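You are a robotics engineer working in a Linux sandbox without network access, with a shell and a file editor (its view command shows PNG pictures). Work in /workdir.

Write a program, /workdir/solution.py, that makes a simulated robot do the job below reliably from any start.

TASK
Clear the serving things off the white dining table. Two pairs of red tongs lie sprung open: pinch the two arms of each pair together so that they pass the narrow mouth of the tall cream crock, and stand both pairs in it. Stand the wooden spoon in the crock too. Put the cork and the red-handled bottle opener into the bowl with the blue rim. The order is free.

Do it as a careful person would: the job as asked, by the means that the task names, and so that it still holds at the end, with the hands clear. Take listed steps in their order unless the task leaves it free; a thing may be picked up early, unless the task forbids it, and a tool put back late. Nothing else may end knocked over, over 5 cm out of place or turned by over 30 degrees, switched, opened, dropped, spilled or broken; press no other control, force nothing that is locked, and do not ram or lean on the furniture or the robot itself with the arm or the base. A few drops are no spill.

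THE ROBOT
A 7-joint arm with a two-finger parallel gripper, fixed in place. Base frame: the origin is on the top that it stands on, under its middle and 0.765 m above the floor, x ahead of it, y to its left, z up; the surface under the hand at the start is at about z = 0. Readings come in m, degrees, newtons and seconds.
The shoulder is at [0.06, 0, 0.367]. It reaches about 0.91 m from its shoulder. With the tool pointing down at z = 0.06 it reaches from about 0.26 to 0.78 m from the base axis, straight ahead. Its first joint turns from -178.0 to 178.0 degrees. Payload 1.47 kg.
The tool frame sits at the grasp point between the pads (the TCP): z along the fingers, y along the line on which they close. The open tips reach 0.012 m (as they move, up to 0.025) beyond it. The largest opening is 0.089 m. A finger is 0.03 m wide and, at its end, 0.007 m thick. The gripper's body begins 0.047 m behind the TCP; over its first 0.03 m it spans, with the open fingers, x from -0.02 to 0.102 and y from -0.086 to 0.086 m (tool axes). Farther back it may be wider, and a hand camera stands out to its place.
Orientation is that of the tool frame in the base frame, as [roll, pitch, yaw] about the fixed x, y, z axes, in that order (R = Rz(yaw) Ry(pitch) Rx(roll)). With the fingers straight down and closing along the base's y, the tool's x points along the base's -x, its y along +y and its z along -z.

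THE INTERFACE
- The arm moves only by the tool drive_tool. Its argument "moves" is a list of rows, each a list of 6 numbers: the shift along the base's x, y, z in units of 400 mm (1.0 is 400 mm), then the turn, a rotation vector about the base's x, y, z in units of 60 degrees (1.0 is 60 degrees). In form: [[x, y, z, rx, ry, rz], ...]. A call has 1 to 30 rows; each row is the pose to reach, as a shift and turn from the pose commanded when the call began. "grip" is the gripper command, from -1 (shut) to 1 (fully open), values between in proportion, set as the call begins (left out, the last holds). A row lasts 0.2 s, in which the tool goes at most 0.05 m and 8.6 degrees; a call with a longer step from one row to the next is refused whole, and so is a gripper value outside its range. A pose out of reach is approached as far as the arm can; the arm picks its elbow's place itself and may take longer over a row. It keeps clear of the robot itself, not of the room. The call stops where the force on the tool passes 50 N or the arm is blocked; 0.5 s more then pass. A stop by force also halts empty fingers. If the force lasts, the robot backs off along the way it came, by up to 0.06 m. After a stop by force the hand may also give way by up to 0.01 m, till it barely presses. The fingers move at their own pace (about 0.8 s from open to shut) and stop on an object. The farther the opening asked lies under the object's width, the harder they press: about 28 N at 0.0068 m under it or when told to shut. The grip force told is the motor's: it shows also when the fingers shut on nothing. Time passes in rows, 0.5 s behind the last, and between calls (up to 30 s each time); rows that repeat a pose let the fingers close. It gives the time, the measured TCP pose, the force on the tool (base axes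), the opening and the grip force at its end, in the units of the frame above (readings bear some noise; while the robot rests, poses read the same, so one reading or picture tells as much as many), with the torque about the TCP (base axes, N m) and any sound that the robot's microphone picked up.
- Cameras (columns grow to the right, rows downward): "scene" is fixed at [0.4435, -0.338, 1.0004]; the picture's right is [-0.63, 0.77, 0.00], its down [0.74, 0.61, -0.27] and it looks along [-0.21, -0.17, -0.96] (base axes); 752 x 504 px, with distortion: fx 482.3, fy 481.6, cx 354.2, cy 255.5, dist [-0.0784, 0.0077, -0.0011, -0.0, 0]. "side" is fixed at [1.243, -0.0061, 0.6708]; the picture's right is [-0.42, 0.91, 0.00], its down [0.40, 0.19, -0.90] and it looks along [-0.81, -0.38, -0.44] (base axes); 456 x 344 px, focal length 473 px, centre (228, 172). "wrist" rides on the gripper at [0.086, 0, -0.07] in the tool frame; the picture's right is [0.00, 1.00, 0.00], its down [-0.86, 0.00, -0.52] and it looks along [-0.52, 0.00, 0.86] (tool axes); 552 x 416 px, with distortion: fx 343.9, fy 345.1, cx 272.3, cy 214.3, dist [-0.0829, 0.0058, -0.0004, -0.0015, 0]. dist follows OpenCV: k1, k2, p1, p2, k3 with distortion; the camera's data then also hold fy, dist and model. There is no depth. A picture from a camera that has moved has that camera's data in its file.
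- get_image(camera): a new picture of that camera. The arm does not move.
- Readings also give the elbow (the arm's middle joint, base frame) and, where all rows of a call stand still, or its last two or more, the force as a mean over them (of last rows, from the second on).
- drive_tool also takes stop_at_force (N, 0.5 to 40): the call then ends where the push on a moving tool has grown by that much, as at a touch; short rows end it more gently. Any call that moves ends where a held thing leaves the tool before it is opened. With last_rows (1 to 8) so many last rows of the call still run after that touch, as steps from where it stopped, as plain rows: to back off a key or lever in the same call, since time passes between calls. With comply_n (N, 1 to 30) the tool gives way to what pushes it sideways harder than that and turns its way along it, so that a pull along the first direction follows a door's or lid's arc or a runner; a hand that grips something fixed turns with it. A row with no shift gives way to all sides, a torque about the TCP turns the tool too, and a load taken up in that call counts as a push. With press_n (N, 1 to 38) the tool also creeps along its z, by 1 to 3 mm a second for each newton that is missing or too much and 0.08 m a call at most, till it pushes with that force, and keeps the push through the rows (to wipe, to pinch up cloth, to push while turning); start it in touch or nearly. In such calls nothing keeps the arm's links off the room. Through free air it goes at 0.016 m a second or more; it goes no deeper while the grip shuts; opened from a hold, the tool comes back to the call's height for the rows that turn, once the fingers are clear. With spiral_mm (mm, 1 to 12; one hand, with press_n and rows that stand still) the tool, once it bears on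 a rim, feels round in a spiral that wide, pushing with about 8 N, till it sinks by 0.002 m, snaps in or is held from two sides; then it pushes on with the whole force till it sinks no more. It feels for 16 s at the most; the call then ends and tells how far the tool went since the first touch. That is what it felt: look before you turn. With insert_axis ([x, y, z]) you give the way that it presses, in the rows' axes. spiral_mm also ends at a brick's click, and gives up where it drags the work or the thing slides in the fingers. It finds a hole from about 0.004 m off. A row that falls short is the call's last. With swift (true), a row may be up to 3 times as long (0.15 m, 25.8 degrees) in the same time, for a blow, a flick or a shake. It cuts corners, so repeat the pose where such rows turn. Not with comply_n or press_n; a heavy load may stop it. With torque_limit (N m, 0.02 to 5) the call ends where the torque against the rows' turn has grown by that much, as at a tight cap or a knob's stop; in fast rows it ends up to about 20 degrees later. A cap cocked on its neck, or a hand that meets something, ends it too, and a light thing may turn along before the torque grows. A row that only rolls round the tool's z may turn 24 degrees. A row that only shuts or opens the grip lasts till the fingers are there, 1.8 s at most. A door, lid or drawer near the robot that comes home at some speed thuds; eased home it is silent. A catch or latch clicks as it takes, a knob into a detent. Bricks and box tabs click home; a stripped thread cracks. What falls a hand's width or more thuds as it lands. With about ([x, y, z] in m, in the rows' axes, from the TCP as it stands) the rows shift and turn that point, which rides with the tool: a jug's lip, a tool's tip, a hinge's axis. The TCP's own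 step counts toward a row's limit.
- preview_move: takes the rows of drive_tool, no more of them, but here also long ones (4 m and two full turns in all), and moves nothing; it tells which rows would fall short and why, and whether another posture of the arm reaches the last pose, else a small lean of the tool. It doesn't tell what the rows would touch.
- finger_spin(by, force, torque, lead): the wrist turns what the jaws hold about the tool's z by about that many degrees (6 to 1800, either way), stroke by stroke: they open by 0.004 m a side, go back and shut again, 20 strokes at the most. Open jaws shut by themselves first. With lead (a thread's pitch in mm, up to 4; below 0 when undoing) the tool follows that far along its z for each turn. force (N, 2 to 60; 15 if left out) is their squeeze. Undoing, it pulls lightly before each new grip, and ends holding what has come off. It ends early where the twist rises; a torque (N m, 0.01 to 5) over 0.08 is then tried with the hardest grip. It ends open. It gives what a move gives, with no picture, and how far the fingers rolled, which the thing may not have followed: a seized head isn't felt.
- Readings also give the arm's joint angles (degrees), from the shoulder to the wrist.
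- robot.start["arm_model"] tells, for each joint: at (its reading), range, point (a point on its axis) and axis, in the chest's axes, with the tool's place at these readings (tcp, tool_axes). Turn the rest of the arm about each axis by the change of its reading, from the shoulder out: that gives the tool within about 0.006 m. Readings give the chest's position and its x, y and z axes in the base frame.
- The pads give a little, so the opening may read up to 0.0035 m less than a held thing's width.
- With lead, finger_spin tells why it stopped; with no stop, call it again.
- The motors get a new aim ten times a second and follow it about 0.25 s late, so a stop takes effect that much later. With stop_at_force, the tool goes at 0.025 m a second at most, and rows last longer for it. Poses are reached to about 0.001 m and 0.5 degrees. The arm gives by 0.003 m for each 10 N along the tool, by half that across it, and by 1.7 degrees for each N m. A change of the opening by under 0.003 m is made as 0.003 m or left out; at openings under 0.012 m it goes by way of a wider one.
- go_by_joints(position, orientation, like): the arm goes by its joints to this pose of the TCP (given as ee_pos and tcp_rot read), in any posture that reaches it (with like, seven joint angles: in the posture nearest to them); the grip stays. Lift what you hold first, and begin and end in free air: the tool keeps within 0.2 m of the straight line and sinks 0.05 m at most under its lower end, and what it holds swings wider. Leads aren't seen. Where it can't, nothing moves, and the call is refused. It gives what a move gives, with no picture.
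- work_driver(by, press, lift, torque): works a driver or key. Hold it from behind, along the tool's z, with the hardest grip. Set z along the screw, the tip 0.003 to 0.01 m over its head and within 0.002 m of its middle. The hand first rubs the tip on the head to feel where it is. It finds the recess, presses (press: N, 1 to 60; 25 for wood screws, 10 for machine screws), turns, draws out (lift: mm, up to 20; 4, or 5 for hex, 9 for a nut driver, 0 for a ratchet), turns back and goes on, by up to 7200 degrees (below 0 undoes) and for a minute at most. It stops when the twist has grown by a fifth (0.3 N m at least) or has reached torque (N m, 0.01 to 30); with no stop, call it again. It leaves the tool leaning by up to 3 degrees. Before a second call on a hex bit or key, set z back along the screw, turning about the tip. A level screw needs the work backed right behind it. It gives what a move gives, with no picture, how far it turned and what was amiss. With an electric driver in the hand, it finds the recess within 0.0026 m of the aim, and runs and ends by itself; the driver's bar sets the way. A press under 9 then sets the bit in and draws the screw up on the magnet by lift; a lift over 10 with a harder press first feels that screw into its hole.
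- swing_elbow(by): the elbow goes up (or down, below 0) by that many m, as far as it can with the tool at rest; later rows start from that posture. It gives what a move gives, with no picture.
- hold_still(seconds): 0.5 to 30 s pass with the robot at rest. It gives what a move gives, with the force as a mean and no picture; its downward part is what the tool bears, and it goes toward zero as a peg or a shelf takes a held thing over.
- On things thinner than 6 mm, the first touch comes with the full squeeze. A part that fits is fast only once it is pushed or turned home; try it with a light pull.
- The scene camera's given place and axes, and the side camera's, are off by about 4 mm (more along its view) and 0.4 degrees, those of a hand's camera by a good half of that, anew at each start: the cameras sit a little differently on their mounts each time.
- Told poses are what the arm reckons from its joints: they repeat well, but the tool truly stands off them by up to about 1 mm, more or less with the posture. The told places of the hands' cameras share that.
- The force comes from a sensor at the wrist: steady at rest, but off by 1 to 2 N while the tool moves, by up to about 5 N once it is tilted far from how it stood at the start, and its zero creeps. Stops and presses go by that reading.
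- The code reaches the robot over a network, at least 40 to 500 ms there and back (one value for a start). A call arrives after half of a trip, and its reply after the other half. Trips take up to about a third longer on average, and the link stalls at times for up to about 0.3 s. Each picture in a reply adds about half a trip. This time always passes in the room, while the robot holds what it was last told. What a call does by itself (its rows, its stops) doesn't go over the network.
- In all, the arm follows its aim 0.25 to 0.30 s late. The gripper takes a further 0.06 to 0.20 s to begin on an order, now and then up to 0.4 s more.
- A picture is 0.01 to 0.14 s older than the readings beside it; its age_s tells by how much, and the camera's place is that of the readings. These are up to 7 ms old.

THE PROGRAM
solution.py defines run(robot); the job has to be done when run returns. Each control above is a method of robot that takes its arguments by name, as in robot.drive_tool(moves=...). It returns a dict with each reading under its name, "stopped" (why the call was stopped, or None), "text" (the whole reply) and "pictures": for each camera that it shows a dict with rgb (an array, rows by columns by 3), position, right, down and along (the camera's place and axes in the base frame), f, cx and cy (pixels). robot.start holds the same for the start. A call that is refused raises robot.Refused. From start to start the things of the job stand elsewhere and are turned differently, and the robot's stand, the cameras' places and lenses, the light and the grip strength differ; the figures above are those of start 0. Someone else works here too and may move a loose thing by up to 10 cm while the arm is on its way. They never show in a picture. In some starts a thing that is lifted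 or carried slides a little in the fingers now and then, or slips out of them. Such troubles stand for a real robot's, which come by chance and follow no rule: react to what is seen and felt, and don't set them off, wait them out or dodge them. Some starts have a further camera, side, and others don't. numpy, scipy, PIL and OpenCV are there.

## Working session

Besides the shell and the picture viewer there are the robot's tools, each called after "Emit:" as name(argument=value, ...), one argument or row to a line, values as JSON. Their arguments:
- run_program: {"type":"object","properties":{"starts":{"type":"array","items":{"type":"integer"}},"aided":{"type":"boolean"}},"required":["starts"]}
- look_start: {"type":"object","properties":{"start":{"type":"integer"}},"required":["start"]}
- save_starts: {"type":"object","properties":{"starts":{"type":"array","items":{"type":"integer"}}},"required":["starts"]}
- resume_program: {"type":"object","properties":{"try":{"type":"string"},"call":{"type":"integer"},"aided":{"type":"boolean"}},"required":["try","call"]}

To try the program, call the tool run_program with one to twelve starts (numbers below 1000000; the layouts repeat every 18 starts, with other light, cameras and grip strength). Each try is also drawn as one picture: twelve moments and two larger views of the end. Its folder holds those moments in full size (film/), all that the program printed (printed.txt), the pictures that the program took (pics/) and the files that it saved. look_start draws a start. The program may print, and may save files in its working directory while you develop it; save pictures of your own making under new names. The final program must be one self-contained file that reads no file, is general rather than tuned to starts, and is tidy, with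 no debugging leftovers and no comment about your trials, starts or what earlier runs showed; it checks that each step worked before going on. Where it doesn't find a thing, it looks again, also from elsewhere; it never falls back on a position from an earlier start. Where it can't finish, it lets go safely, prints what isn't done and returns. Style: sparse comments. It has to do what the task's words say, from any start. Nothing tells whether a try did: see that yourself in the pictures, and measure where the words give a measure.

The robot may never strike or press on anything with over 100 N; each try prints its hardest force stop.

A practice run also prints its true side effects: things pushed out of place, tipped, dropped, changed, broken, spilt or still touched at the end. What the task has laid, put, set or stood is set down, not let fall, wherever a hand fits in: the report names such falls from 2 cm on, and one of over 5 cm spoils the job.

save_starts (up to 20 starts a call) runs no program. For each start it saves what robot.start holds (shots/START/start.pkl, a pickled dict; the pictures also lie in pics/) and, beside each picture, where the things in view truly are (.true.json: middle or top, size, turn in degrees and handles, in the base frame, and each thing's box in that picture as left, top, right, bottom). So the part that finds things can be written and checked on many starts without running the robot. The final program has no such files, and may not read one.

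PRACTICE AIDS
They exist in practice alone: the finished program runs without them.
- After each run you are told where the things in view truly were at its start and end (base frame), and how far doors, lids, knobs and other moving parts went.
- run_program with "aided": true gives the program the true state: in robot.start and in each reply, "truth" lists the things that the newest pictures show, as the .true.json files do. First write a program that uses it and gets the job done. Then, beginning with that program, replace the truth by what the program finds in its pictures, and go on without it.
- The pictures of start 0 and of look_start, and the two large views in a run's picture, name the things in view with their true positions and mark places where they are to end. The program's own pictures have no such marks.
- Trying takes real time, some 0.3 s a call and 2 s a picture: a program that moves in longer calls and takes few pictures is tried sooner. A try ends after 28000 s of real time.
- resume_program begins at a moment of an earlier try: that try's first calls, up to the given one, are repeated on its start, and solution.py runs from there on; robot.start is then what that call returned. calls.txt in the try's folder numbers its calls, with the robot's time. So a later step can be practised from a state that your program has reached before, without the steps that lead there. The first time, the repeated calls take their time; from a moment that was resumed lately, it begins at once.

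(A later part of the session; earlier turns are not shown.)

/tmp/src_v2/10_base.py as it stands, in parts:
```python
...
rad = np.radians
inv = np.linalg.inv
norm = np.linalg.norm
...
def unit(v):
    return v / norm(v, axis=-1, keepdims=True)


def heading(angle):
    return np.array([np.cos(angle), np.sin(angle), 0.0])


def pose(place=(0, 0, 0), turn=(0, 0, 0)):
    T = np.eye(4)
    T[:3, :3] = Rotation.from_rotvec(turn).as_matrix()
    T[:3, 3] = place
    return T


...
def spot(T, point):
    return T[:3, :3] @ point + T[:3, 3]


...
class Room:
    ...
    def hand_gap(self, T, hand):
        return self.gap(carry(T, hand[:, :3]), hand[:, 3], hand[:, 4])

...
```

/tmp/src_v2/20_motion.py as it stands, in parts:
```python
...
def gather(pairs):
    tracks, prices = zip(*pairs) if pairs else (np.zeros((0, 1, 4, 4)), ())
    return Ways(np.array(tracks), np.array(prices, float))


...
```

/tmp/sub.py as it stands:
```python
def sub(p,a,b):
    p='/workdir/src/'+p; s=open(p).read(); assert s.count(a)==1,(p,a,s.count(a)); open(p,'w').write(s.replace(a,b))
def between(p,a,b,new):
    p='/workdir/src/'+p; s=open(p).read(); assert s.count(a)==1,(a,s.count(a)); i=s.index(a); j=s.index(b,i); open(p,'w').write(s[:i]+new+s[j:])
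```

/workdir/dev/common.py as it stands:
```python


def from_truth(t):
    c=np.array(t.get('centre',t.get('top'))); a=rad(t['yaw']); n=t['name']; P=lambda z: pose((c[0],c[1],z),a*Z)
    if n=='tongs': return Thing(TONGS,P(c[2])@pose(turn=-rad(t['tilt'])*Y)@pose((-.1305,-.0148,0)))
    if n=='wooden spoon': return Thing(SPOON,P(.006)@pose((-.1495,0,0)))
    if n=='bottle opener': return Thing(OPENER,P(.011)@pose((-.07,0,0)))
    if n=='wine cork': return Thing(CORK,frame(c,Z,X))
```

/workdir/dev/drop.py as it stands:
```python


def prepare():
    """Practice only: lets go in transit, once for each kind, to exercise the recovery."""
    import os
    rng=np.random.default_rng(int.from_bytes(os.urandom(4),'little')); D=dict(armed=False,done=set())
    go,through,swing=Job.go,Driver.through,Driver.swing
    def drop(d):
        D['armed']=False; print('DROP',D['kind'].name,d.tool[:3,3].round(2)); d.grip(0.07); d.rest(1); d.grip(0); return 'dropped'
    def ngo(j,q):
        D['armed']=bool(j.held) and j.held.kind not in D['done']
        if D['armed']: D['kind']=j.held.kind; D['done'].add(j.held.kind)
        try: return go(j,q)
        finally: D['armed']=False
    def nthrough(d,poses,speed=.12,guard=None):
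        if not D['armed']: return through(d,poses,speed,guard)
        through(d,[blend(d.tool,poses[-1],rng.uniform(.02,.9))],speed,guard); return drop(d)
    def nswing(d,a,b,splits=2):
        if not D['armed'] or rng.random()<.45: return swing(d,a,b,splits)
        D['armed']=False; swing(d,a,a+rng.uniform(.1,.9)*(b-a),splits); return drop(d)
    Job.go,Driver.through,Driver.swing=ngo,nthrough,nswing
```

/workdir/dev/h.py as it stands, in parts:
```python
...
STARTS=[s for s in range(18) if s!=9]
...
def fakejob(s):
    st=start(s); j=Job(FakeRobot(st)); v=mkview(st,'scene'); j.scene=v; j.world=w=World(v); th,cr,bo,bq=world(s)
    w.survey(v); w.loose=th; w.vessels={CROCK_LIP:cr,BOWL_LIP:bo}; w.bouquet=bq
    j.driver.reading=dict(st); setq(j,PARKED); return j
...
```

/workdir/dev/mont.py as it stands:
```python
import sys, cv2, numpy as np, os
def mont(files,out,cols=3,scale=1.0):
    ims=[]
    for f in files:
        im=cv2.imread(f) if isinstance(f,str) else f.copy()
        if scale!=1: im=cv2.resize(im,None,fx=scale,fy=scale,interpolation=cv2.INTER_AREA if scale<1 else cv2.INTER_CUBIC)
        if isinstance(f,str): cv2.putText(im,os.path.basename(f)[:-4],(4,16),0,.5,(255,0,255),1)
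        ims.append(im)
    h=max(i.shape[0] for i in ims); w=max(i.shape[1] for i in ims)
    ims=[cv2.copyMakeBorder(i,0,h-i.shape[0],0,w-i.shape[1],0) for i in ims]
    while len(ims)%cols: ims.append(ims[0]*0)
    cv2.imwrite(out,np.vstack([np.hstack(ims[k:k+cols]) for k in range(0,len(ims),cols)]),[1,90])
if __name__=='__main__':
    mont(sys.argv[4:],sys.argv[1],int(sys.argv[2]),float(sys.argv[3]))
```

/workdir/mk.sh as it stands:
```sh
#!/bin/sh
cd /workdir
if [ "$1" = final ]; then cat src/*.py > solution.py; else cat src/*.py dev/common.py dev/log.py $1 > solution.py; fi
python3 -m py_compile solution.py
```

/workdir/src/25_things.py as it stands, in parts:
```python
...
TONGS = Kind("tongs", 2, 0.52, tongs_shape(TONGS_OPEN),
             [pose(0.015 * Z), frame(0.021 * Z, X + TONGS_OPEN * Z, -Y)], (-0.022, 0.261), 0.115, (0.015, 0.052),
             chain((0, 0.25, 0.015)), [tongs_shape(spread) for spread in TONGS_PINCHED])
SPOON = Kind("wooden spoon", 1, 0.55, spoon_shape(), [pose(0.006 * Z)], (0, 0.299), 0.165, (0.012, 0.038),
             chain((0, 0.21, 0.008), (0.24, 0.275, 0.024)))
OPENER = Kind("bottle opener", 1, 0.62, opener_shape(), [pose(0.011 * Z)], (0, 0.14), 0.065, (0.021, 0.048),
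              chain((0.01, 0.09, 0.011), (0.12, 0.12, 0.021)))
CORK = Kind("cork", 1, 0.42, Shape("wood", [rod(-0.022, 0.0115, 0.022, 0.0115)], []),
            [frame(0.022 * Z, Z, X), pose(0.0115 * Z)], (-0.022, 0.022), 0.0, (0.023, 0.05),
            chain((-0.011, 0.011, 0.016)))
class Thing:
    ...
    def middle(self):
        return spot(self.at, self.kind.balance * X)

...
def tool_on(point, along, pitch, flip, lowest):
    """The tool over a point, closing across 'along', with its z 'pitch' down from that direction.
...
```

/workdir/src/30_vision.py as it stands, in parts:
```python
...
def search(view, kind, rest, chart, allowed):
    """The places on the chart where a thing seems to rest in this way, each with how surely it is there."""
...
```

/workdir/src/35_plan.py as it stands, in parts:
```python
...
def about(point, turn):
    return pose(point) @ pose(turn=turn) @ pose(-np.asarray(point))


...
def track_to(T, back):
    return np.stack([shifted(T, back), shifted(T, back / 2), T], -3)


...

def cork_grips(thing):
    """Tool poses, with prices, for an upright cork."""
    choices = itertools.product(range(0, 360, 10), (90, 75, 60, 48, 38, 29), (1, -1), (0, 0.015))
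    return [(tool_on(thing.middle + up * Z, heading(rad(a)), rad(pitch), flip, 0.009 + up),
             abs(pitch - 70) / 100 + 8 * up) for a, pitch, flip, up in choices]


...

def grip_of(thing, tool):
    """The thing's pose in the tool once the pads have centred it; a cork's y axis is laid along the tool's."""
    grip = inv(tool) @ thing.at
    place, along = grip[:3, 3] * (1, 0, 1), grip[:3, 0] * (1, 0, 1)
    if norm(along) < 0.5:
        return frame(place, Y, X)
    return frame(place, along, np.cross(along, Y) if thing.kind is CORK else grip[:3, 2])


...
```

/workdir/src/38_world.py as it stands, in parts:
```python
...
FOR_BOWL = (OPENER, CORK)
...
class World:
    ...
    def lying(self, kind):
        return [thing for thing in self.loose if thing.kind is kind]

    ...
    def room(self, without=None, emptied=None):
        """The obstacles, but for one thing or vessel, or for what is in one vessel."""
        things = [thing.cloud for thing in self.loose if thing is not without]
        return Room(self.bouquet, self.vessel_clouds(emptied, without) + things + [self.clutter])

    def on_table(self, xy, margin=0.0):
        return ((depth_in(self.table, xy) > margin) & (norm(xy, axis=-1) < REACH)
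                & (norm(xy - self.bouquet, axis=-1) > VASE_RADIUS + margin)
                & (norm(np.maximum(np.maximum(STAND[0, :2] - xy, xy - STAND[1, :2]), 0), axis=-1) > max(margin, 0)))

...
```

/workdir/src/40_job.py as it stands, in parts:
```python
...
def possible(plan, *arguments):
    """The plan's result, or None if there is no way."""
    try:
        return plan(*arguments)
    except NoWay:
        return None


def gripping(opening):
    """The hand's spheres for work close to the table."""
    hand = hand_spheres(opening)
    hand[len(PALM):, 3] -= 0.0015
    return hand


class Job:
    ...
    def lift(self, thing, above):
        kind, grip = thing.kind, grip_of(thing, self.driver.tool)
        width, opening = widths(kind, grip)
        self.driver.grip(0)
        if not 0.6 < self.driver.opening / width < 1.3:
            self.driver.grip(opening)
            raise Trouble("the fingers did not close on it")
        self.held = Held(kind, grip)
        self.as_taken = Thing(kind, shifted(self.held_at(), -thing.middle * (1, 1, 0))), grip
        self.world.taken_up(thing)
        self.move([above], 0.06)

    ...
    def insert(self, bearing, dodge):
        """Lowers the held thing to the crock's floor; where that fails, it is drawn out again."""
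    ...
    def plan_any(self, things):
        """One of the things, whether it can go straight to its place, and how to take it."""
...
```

View /workdir/runs/028_start116/film.png

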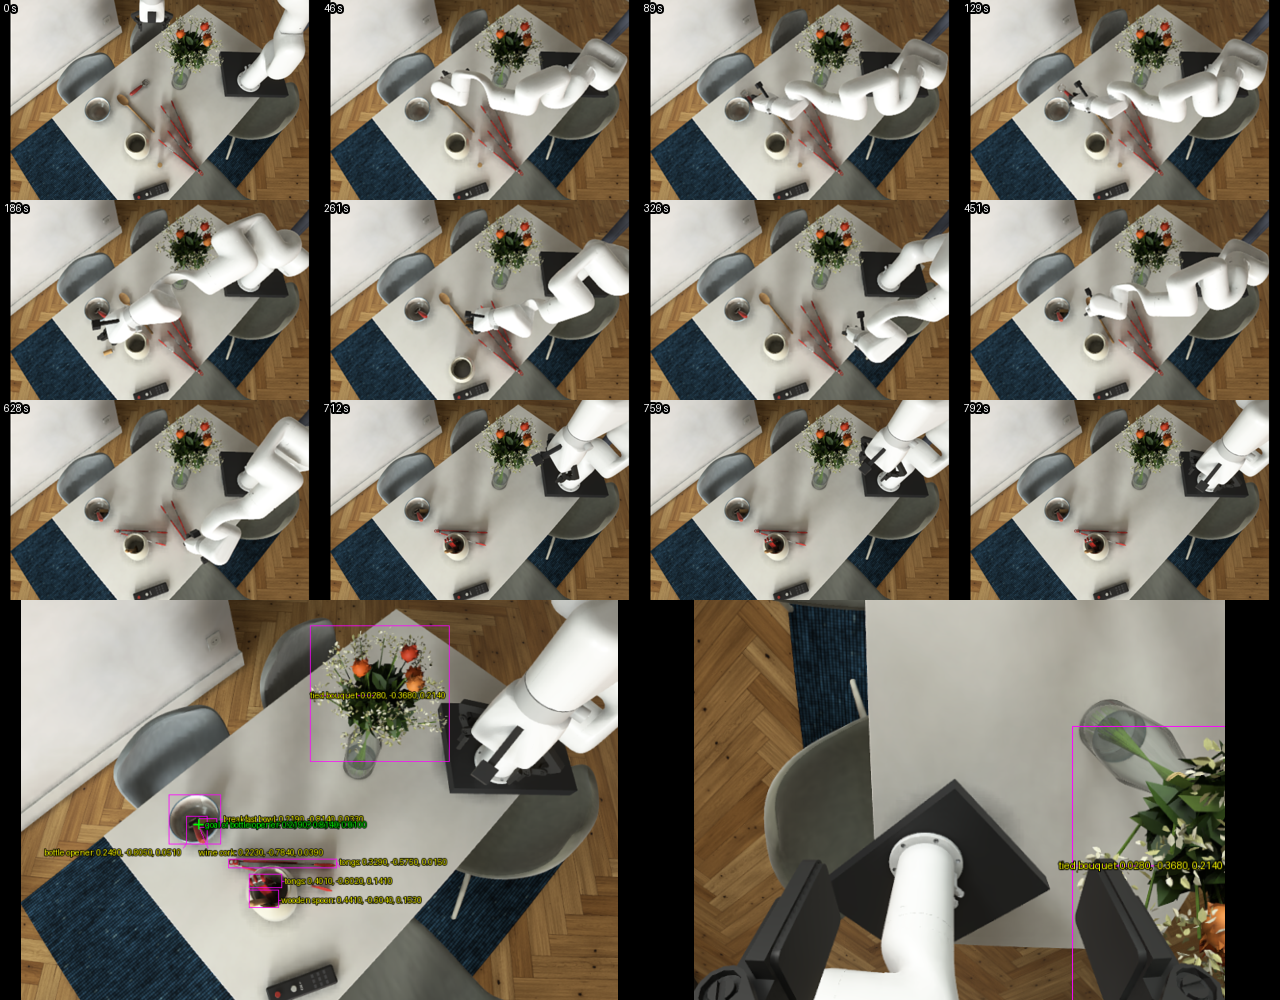

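```bash
cd /workdir; grep -h -A1 ' lift tongs' runs/02*/log.txt | grep -o ' w 0\.[0-9]*' | sort | uniq -c; cat > /tmp/r6.py <<'E'
import sys; sys.path.insert(0,'/workdir/dev')
exec(open('/workdir/dev/h.py').read())
def th(kind,m,yaw): return Thing(kind,pose(m,rad(yaw)*Z)@pose(-kind.balance*X))
rng=np.random.default_rng(0); res=collections.Counter()
for s in (8,5,3,12):
    j=fakejob(s); w=j.world; w.stood=[SPOON]; w.loose=[]
    for kind,near,rest in ((TONGS,'crock',0),(SPOON,'crock',0),(OPENER,'bowl',0),(CORK,'bowl',1),(CORK,'crock',1),(OPENER,'crock',0),(TONGS,'crock',1)):
        n=0
        while n<6:
            c=w.crock if near=='crock' else w.bowl
            t=Thing(kind,pose(np.r_[c+rng.uniform(-.17,.17,2),0],rng.uniform(0,7)*Z)@kind.rests[rest]); cl=t.cloud
            d=norm(cl[:,:2]-c,axis=1).min()-(.057 if near=='crock' else .052)
            if not 0<d<.015 or not w.on_table(cl[:,:2],.0).all() or (len(w.clutter) and cKDTree(w.clutter[:,:2]).query(cl[:,:2])[0].min()<.005): continue
            o=w.bowl if near=='crock' else w.crock
            if norm(cl[:,:2]-o,axis=1).min()<.06: continue
            n+=1; w.loose=[t]; w.stood=[SPOON]*(kind is TONGS)
            ok=bool(possible(j.plan_grip,t,False) or (kind in FOR_BOWL and possible(j.plan_grip,t,True)))
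            res[kind.name,near,rest,'n']+=1; res[kind.name,near,rest,'ok']+=ok
            if not ok: print(s,kind.name,near,rest,'mid',t.middle[:2].round(3),'r',norm(t.middle[:2]).round(2),'rel',(inv(t.at)@np.r_[c,t.at[2,3],1])[:3].round(3),flush=True)
print({k[:3]:(v,res[k[:3]+('n',)]) for k,v in res.items() if k[3]=='ok'})
E
time python3 /tmp/r6.py
```

```text
      2  w 0.0119
      1  w 0.0121
      8  w 0.0124
      1  w 0.0125
      6  w 0.0151
     24  w 0.0152
      4  w 0.0153
      2  w 0.0154
      8  w 0.0155
     24  w 0.0156
      8  w 0.0157
      4  w 0.016
      2  w 0.0161
8 tongs crock 0 mid [ 0.461 -0.668] r 0.81 rel [0.092 0.088 0.   ]
8 tongs crock 0 mid [ 0.544 -0.586] r 0.8 rel [0.209 0.089 0.   ]
8 wooden spoon crock 0 mid [ 0.481 -0.648] r 0.81 rel [0.198 0.082 0.   ]
8 wooden spoon crock 0 mid [ 0.379 -0.691] r 0.79 rel [0.227 0.087 0.   ]
8 bottle opener bowl 0 mid [ 0.319 -0.783] r 0.85 rel [-0.02   0.061  0.   ]
8 bottle opener bowl 0 mid [ 0.306 -0.835] r 0.89 rel [0.005 0.067 0.   ]
8 bottle opener bowl 0 mid [ 0.349 -0.787] r 0.86 rel [0.189 0.047 0.   ]
8 cork bowl 1 mid [ 0.301 -0.802] r 0.86 rel [-0.065 -0.052  0.   ]
8 cork bowl 1 mid [ 0.165 -0.76 ] r 0.78 rel [ 0.038 -0.065  0.   ]
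8 cork bowl 1 mid [ 0.282 -0.858] r 0.9 rel [-0.058  0.051  0.   ]
8 cork bowl 1 mid [ 0.267 -0.866] r 0.91 rel [-0.003 -0.071  0.   ]
8 cork bowl 1 mid [ 0.296 -0.792] r 0.84 rel [-0.078  0.017  0.   ]
8 cork bowl 1 mid [ 0.282 -0.782] r 0.83 rel [ 0.036 -0.06   0.   ]
8 cork crock 1 mid [ 0.325 -0.574] r 0.66 rel [ 0.091 -0.003  0.   ]
8 cork crock 1 mid [ 0.348 -0.541] r 0.64 rel [-0.067 -0.048  0.   ]
8 cork crock 1 mid [ 0.437 -0.658] r 0.79 rel [ 0.014 -0.071  0.   ]
8 bottle opener crock 0 mid [ 0.382 -0.728] r 0.82 rel [ 0.207 -0.     0.   ]
8 tongs crock 1 mid [ 0.285 -0.688] r 0.74 rel [ 0.253 -0.027 -0.082]
8 tongs crock 1 mid [ 0.284 -0.684] r 0.74 rel [ 0.25  -0.027 -0.084]
5 tongs crock 0 mid [ 0.386 -0.652] r 0.76 rel [ 0.028 -0.076  0.   ]
5 tongs crock 0 mid [ 0.36  -0.667] r 0.76 rel [0.215 0.09  0.   ]
5 wooden spoon crock 0 mid [ 0.349 -0.613] r 0.71 rel [ 0.214 -0.074  0.   ]
5 wooden spoon crock 0 mid [ 0.33  -0.553] r 0.64 rel [ 0.148 -0.066  0.   ]
5 bottle opener bowl 0 mid [ 0.087 -0.795] r 0.8 rel [ 0.034 -0.074  0.   ]
5 bottle opener bowl 0 mid [ 0.129 -0.86 ] r 0.87 rel [0.153 0.082 0.   ]
5 cork bowl 1 mid [ 0.215 -0.791] r 0.82 rel [-0.039  0.074  0.   ]
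5 cork bowl 1 mid [ 0.171 -0.814] r 0.83 rel [ 0.075 -0.01   0.   ]
5 cork bowl 1 mid [ 0.076 -0.711] r 0.71 rel [0.002 0.078 0.   ]
5 cork bowl 1 mid [ 0.213 -0.711] r 0.74 rel [-0.031 -0.065  0.   ]
5 cork bowl 1 mid [ 0.164 -0.809] r 0.83 rel [-0.013 -0.068  0.   ]
5 cork crock 1 mid [ 0.47  -0.585] r 0.75 rel [ 0.051 -0.072  0.   ]
5 cork crock 1 mid [ 0.362 -0.468] r 0.59 rel [-0.036  0.068  0.   ]
5 cork crock 1 mid [ 0.369 -0.617] r 0.72 rel [0.084 0.007 0.   ]
5 bottle opener crock 0 mid [ 0.434 -0.647] r 0.78 rel [-0.041  0.048  0.   ]
5 bottle opener crock 0 mid [ 0.44  -0.599] r 0.74 rel [0.031 0.068 0.   ]
5 tongs crock 1 mid [ 0.372 -0.609] r 0.71 rel [ 0.083 -0.009 -0.069]
5 tongs crock 1 mid [ 0.339 -0.646] r 0.73 rel [ 0.015 -0.002  0.073]
3 tongs crock 0 mid [ 0.745 -0.229] r 0.78 rel [0.201 0.1   0.   ]
3 tongs crock 0 mid [ 0.69  -0.215] r 0.72 rel [0.038 0.083 0.   ]
3 tongs crock 0 mid [ 0.712 -0.198] r 0.74 rel [ 0.147 -0.09   0.   ]
3 bottle opener bowl 0 mid [ 0.794 -0.374] r 0.88 rel [-0.057  0.014  0.   ]
3 bottle opener bowl 0 mid [ 0.786 -0.348] r 0.86 rel [ 0.193 -0.006  0.   ]
3 cork bowl 1 mid [ 0.752 -0.463] r 0.88 rel [-0.081 -0.022  0.   ]
3 cork bowl 1 mid [ 0.678 -0.501] r 0.84 rel [ 0.041 -0.07   0.   ]
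3 cork bowl 1 mid [ 0.704 -0.491] r 0.86 rel [0.075 0.001 0.   ]
3 cork bowl 1 mid [ 0.627 -0.361] r 0.72 rel [-0.06   0.052  0.   ]
3 cork bowl 1 mid [ 0.76  -0.416] r 0.87 rel [-0.026 -0.075  0.   ]
3 cork crock 1 mid [ 0.774 -0.075] r 0.78 rel [-0.019  0.071  0.   ]
3 cork crock 1 mid [ 0.764 -0.028] r 0.76 rel [-0.089 -0.033  0.   ]
3 cork crock 1 mid [ 0.784 -0.07 ] r 0.79 rel [0.062 0.057 0.   ]
3 bottle opener crock 0 mid [ 0.815 -0.108] r 0.82 rel [-0.025  0.062  0.   ]
3 bottle opener crock 0 mid [ 0.76  -0.168] r 0.78 rel [0.032 0.078 0.   ]
3 tongs crock 1 mid [ 0.793 -0.262] r 0.83 rel [-0.06   0.006  0.048]
12 tongs crock 0 mid [ 0.423 -0.578] r 0.72 rel [0.092 0.087 0.   ]
12 tongs crock 0 mid [ 0.274 -0.674] r 0.73 rel [ 0.064 -0.073  0.   ]
12 tongs crock 0 mid [ 0.427 -0.563] r 0.71 rel [ 0.041 -0.071  0.   ]
12 wooden spoon crock 0 mid [ 0.491 -0.668] r 0.83 rel [0.046 0.076 0.   ]
12 wooden spoon crock 0 mid [ 0.269 -0.708] r 0.76 rel [ 0.236 -0.086  0.   ]
12 bottle opener bowl 0 mid [ 0.28  -0.815] r 0.86 rel [-0.021  0.056  0.   ]
12 bottle opener bowl 0 mid [ 0.226 -0.711] r 0.75 rel [0.04  0.076 0.   ]
12 bottle opener bowl 0 mid [ 0.305 -0.737] r 0.8 rel [-0.062 -0.     0.   ]
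12 bottle opener bowl 0 mid [ 0.319 -0.782] r 0.84 rel [ 0.195 -0.037  0.   ]
12 cork bowl 1 mid [ 0.204 -0.841] r 0.87 rel [0.004 0.066 0.   ]
12 cork bowl 1 mid [ 0.255 -0.805] r 0.84 rel [-0.042  0.063  0.   ]
12 cork bowl 1 mid [ 0.229 -0.837] r 0.87 rel [0.007 0.074 0.   ]
12 cork bowl 1 mid [ 0.161 -0.694] r 0.71 rel [0.06  0.063 0.   ]
12 cork bowl 1 mid [ 0.134 -0.824] r 0.84 rel [ 0.014 -0.067  0.   ]
12 cork crock 1 mid [ 0.268 -0.663] r 0.71 rel [-0.089  0.017  0.   ]
12 cork crock 1 mid [ 0.293 -0.696] r 0.76 rel [-0.065  0.056  0.   ]
12 cork crock 1 mid [ 0.399 -0.707] r 0.81 rel [-0.053 -0.065  0.   ]
12 cork crock 1 mid [ 0.304 -0.701] r 0.76 rel [0.077 0.029 0.   ]
12 cork crock 1 mid [ 0.333 -0.717] r 0.79 rel [-0.053  0.064  0.   ]
12 bottle opener crock 0 mid [ 0.415 -0.738] r 0.85 rel [0.143 0.09  0.   ]
12 bottle opener crock 0 mid [ 0.415 -0.686] r 0.8 rel [ 0.044 -0.076  0.   ]
12 bottle opener crock 0 mid [ 0.358 -0.709] r 0.79 rel [ 0.073 -0.073  0.   ]
12 bottle opener crock 0 mid [ 0.29  -0.718] r 0.77 rel [0.114 0.091 0.   ]
12 tongs crock 1 mid [ 0.388 -0.572] r 0.69 rel [ 0.127 -0.014 -0.071]
12 tongs crock 1 mid [ 0.449 -0.653] r 0.79 rel [ 0.179 -0.019  0.07 ]
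{('tongs', 'crock', 0): (14, 24), ('wooden spoon', 'crock', 0): (18, 24), ('bottle opener', 'bowl', 0): (13, 24), ('cork', 'bowl', 1): (3, 24), ('cork', 'crock', 1): (10, 24), ('bottle opener', 'crock', 0): (15, 24), ('tongs', 'crock', 1): (17, 24)}
real	0m58.263s
user	0m58.070s
sys	0m0.420s
```

```bash
cd /workdir; cat > /tmp/r7.py <<'E'
import re,glob,os
for f in sorted(glob.glob('/workdir/runs/0*/log.txt')):
    L=open(f).read().splitlines(); t0=None; forced=False; seen=False
    for i,l in enumerate(L):
        m=re.search(r'^\s*([\d.]+) c\d+\s+lift (\w+)@\[(.*?)\]',l)
        if m: t0=float(m.group(1)); kind=m.group(2); p=m.group(3); forced=False; seen=False
        if re.search(r'grip .* w 0\.(069|070)',l) and t0: forced=True
        if 'slipped' in l and t0 and not seen:
            seen=True
            if not forced:
                prev=[x for x in L[max(i-3,0):i] if ' p [' in x]
                print(f.split('/')[-2],kind,round(float(l.split()[0])-t0,1),re.search(r'!! (\w+)',l).group(1),p,'|',re.sub(' +',' ',prev[-1])[-110:] if prev else '')
E
python3 /tmp/r7.py; cat runs/025_*/printed.txt | grep -c slipped
```

```text
012_start6 woode 4.0 lift  0.1725 -0.5944  0.006  | 4 c111 drive_tool stopped in row 7: the held thing left th p [ 0.262 -0.5042 0.0994] w 0.0 F [0.0, -0.1, -0.3]
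017_start40 woode 3.8 lift  0.1711 -0.5924  0.006  | 56.2 c80 drive_tool stopped in row 5: the held thing left th p [ 0.2539 -0.51 0.0842] w 0.0 F [1.0, 0.0, -0.7]
017_start7 woode 4.7 lift  0.1726 -0.5916  0.006  | 4 c104 drive_tool stopped in row 6: the held thing left th p [ 0.2553 -0.5091 0.0983] w 0.0 F [0.7, -0.3, 0.1]
024_start29 tongs 150.2 go  0.4152 -0.323   0.015  | .2 c158 drive_tool stopped in row 18: the held thing left t p [ 0.418 -0.3478 0.1959] w 0.0 F [-0.3, 0.0, 0.0]
026_start226 tongs 10.3 go  0.3723 -0.2893  0.015  | .8 c130 drive_tool stopped in row 11: the held thing left t p [ 0.3436 -0.364 0.2853] w 0.0 F [0.0, -0.2, 0.0]
027_start109 bottl 4.2 lift  0.0289 -0.5673  0.011  | .1 c32 drive_tool stopped in row 6: the held thing left th p [ 0.0593 -0.5973 0.0968] w 0.0 F [0.1, -0.3, 0.0]
027_start111 bottl 13.9 go  0.4249 -0.3799  0.011  |  72.9 c31 drive_tool grip p [ 0.5017 -0.384 0.1099] w 0.0 F [-0.3, 0.4, 0.3]
027_start111 woode 13.4 go  0.5425 -0.2896  0.006  |  219.7 c96 drive_tool grip p [ 0.5881 -0.2119 0.1725] w 0.0 F [1.0, -0.2, 0.7]
027_start111 woode 4.3 lift  0.5886 -0.2807  0.006  | 8 c109 drive_tool stopped in row 6: the held thing left th p [ 0.5954 -0.1955 0.0899] w 0.0 F [0.1, -0.1, 0.4]
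027_start113 bottl 13.7 go -0.0051 -0.5316  0.011  |  74.3 c32 drive_tool grip p [ 0.0154 -0.5903 0.1003] w 0.0 F [0.2, 0.0, 0.0]
027_start121 cork 14.7 go  0.3967 -0.5432  0.022  |  182.6 c80 drive_tool grip p [ 0.3314 -0.552 0.1025] w 0.0 F [0.1, -0.5, 0.2]
027_start121 tongs 16.4 go  0.28   -0.2868  0.015  |  447.2 c195 drive_tool grip p [ 0.3656 -0.252 0.1411] w 0.0 F [0.5, 0.4, 0.1]
027_start125 cork 13.2 go  0.4069 -0.5387  0.022  |  174.3 c81 drive_tool grip p [ 0.2387 -0.7084 0.1992] w 0.0 F [-0.3, -0.2, 0.0]
027_start125 woode 3.6 lift  0.4103 -0.4368  0.006  | 0 c547 drive_tool stopped in row 6: the held thing left th p [ 0.4273 -0.3525 0.0894] w 0.0 F [0.2, -0.9, 0.1]
7
```

```bash
cd /workdir; cat > /tmp/e5.py <<'E'
exec(open('/tmp/sub.py').read())
between('35_plan.py','def cork_grips(thing):','def grip_of(','''def cork_grips(thing, bearings, heights, lowest):
    """Tool poses, with prices, that come to the cork from these directions."""
    choices = itertools.product(bearings, (90, 75, 60, 48, 38, 29), (1, -1), heights)
    return [(tool_on(thing.middle + up * Z, heading(a), rad(pitch), flip, lowest + up), abs(pitch - 70) / 100 + 8 * up)
            for a, pitch, flip, up in choices]


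def lying_grips(thing, final):
    """Tool poses, with prices, across a lying thing; one for the crock is taken slantwise at its back end."""
    kind, along, lift = thing.kind, unit(thing.at[:3, 0] * (1, 1, 0)), 0
    pitches, flips, ideal = (35, 45, 60, 75, 90, 105, 120, 135, 145), (1, -1), (kind.balance, 90, 100)
    rolls = (0, -10, 10, -18, 18) if final else (0, -15, 15, -28, 28)
    if kind is CORK:
        stations = (0,)
    elif kind is OPENER:
        stations, ideal = (0.01, 0.025, 0.04, 0.055, 0.07), (0.045, 90, 100)
    elif thing.on_edge:
        stations, rolls, lift = () if final else (0.03, 0.06, 0.09, 0.115, 0.15), (0, -15, 15), 0.009
    elif final:
        stations, rolls = (0.08, 0.07, 0.06) if kind is SPOON else (0.03,), (0,)
        pitches, flips, ideal = (54, 59, 64, 68), (-1,), (stations[0], 68 if kind is SPOON else 63, 12)
    else:
        stations = (0.03, 0.06, 0.09, 0.115, 0.145, 0.17) + (0.195,) * (kind is SPOON)
    tools = []
    for station, pitch, roll, flip in itertools.product(stations, pitches, rolls, flips):
        point = spot(thing.at, station * X) + lift * Z
        lowest = 0.001 + lift + (kind.span / 2 + 0.005) * abs(np.sin(rad(roll)))
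        tools.append((about(point, rad(roll) * along) @ tool_on(point, along, rad(pitch), flip, lowest),
                      6 * abs(station - ideal[0]) + abs(pitch - ideal[1]) / ideal[2] + abs(roll) / 40))
    return tools


def grips(thing, final):
    """Ways to take the thing. Those that are not final only serve to lay it elsewhere; a cork is taken by its ends."""
    x, y, z = thing.at[:3, 0]
    if abs(z) > 0.7:
        tools = cork_grips(thing, rad(np.arange(0, 360, 10)), (0, 0.015), 0.009)
    elif thing.kind is CORK and not final:
        tools = cork_grips(thing, np.arctan2(y, x) + rad(np.r_[30:151:10, 210:331:10]), (0,), 0.002)
    else:
        tools = lying_grips(thing, final)
    return gather([(track_to(T, 0.07 * unit(Z - slant * T[:3, 2])), price + 0.05 * slant)
                   for T, price in tools for slant in (0, 3)])


''')
sub('35_plan.py','    if norm(along) < 0.5:\n','    if thing.kind is CORK and norm(along) < 0.9:\n')
sub('40_job.py','if not 0.6 < self.driver.opening / width < 1.3:','if not 0.6 * kind.held_width < self.driver.opening < 1.3 * width:')
E
python3 /tmp/e5.py; time python3 /tmp/r6.py | tail -45
```

```text
8 tongs crock 0 mid [ 0.461 -0.668] r 0.81 rel [0.092 0.088 0.   ]
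8 wooden spoon crock 0 mid [ 0.481 -0.648] r 0.81 rel [0.198 0.082 0.   ]
8 bottle opener bowl 0 mid [ 0.319 -0.783] r 0.85 rel [-0.02   0.061  0.   ]
8 bottle opener bowl 0 mid [ 0.306 -0.835] r 0.89 rel [0.005 0.067 0.   ]
8 bottle opener bowl 0 mid [ 0.349 -0.787] r 0.86 rel [0.189 0.047 0.   ]
8 cork bowl 1 mid [ 0.301 -0.802] r 0.86 rel [-0.065 -0.052  0.   ]
8 cork bowl 1 mid [ 0.282 -0.858] r 0.9 rel [-0.058  0.051  0.   ]
8 cork bowl 1 mid [ 0.267 -0.866] r 0.91 rel [-0.003 -0.071  0.   ]
8 cork bowl 1 mid [ 0.296 -0.792] r 0.84 rel [-0.078  0.017  0.   ]
8 cork bowl 1 mid [ 0.282 -0.782] r 0.83 rel [ 0.036 -0.06   0.   ]
8 cork crock 1 mid [ 0.437 -0.658] r 0.79 rel [ 0.014 -0.071  0.   ]
5 bottle opener bowl 0 mid [ 0.087 -0.795] r 0.8 rel [ 0.034 -0.074  0.   ]
5 bottle opener bowl 0 mid [ 0.129 -0.86 ] r 0.87 rel [0.153 0.082 0.   ]
5 cork bowl 1 mid [ 0.215 -0.791] r 0.82 rel [-0.039  0.074  0.   ]
5 cork bowl 1 mid [ 0.171 -0.814] r 0.83 rel [ 0.075 -0.01   0.   ]
5 cork bowl 1 mid [ 0.076 -0.711] r 0.71 rel [0.002 0.078 0.   ]
5 cork bowl 1 mid [ 0.164 -0.809] r 0.83 rel [-0.013 -0.068  0.   ]
5 cork crock 1 mid [ 0.47  -0.585] r 0.75 rel [ 0.051 -0.072  0.   ]
5 cork crock 1 mid [ 0.369 -0.617] r 0.72 rel [0.084 0.007 0.   ]
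5 bottle opener crock 0 mid [ 0.44  -0.599] r 0.74 rel [0.031 0.068 0.   ]
3 cork bowl 1 mid [ 0.752 -0.463] r 0.88 rel [-0.081 -0.022  0.   ]
3 cork bowl 1 mid [ 0.678 -0.501] r 0.84 rel [ 0.041 -0.07   0.   ]
3 cork bowl 1 mid [ 0.704 -0.491] r 0.86 rel [0.075 0.001 0.   ]
3 cork bowl 1 mid [ 0.76  -0.416] r 0.87 rel [-0.026 -0.075  0.   ]
3 cork crock 1 mid [ 0.774 -0.075] r 0.78 rel [-0.019  0.071  0.   ]
3 cork crock 1 mid [ 0.784 -0.07 ] r 0.79 rel [0.062 0.057 0.   ]
3 bottle opener crock 0 mid [ 0.815 -0.108] r 0.82 rel [-0.025  0.062  0.   ]
3 tongs crock 1 mid [ 0.793 -0.262] r 0.83 rel [-0.06   0.006  0.048]
12 bottle opener bowl 0 mid [ 0.28  -0.815] r 0.86 rel [-0.021  0.056  0.   ]
12 bottle opener bowl 0 mid [ 0.319 -0.782] r 0.84 rel [ 0.195 -0.037  0.   ]
12 cork bowl 1 mid [ 0.204 -0.841] r 0.87 rel [0.004 0.066 0.   ]
12 cork bowl 1 mid [ 0.255 -0.805] r 0.84 rel [-0.042  0.063  0.   ]
12 cork bowl 1 mid [ 0.229 -0.837] r 0.87 rel [0.007 0.074 0.   ]
12 cork bowl 1 mid [ 0.134 -0.824] r 0.84 rel [ 0.014 -0.067  0.   ]
12 cork crock 1 mid [ 0.293 -0.696] r 0.76 rel [-0.065  0.056  0.   ]
12 cork crock 1 mid [ 0.399 -0.707] r 0.81 rel [-0.053 -0.065  0.   ]
12 cork crock 1 mid [ 0.304 -0.701] r 0.76 rel [0.077 0.029 0.   ]
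12 cork crock 1 mid [ 0.333 -0.717] r 0.79 rel [-0.053  0.064  0.   ]
12 bottle opener crock 0 mid [ 0.415 -0.738] r 0.85 rel [0.143 0.09  0.   ]
12 bottle opener crock 0 mid [ 0.358 -0.709] r 0.79 rel [ 0.073 -0.073  0.   ]
{('tongs', 'crock', 0): (23, 24), ('wooden spoon', 'crock', 0): (23, 24), ('bottle opener', 'bowl', 0): (17, 24), ('cork', 'bowl', 1): (7, 24), ('cork', 'crock', 1): (15, 24), ('bottle opener', 'crock', 0): (20, 24), ('tongs', 'crock', 1): (23, 24)}
real	1m20.950s
user	1m20.758s
sys	0m0.413s
```

```bash
cd /workdir; cat > /tmp/e6.py <<'E'
exec(open('/tmp/sub.py').read())
sub('35_plan.py','stations, ideal = (0.01, 0.025, 0.04, 0.055, 0.07), (0.045, 90, 100)','stations, ideal = (0.025, 0.04, 0.055, 0.07) + (0.01,) * (not final), (0.045, 90, 100)')
E
python3 /tmp/e6.py; cat > /tmp/r8.py <<'E'
import sys; sys.path.insert(0,'/workdir/dev')
exec(open('/workdir/dev/h.py').read())
for s in STARTS:
    j=fakejob(s); w=j.world; out=[]
    for kind in (SPOON,):
        w.loose=[t for t in w.loose if t.kind not in FOR_BOWL]
        for t in w.lying(kind):
            t0=time.time(); p=j.plan_any([t])
            if p is None: out.append(f'{kind.name} None'); continue
            g=grip_of(t,p[2][-1]); T=p[2][-1]
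            out.append(f'{kind.name} final={p[1]} st{inv(g)[0,3]:.3f} pitch{np.degrees(np.arcsin(-T[2,2])):.0f} roll{np.degrees(np.arcsin(T[2,1])):.0f} gap{w.room(t).hand_gap(p[2],gripping(.038)[:13]).min():.3f} {time.time()-t0:.1f}s')
    print(s,out,flush=True)
E
python3 /tmp/r8.py
```

```text
0 ['wooden spoon final=True st0.079 pitch68 roll0 gap0.020 0.5s']
1 ['wooden spoon final=True st0.069 pitch68 roll0 gap0.015 0.5s']
2 ['wooden spoon final=False st0.144 pitch75 roll0 gap0.040 1.1s']
3 ['wooden spoon final=True st0.079 pitch68 roll0 gap0.019 0.6s']
4 ['wooden spoon final=True st0.079 pitch68 roll0 gap0.019 0.5s']
5 ['wooden spoon final=True st0.069 pitch68 roll0 gap0.015 0.6s']
6 ['wooden spoon final=True st0.069 pitch68 roll0 gap0.016 0.5s']
7 ['wooden spoon final=True st0.079 pitch68 roll0 gap0.019 0.5s']
8 ['wooden spoon final=True st0.079 pitch68 roll0 gap0.011 0.6s']
10 ['wooden spoon final=True st0.079 pitch68 roll0 gap0.019 0.4s']
11 ['wooden spoon final=True st0.069 pitch68 roll0 gap0.015 0.5s']
12 ['wooden spoon final=True st0.069 pitch68 roll0 gap0.015 0.5s']
13 ['wooden spoon final=True st0.079 pitch68 roll0 gap0.019 0.5s']
14 ['wooden spoon final=True st0.069 pitch68 roll0 gap0.015 0.5s']
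15 ['wooden spoon final=True st0.079 pitch68 roll0 gap0.016 0.5s']
16 ['wooden spoon final=True st0.069 pitch68 roll0 gap0.015 0.5s']
17 ['wooden spoon final=True st0.069 pitch68 roll0 gap0.015 0.4s']
```

```bash
cd /workdir; ./mk.sh dev/drop.py
```

```text
(no output)
```

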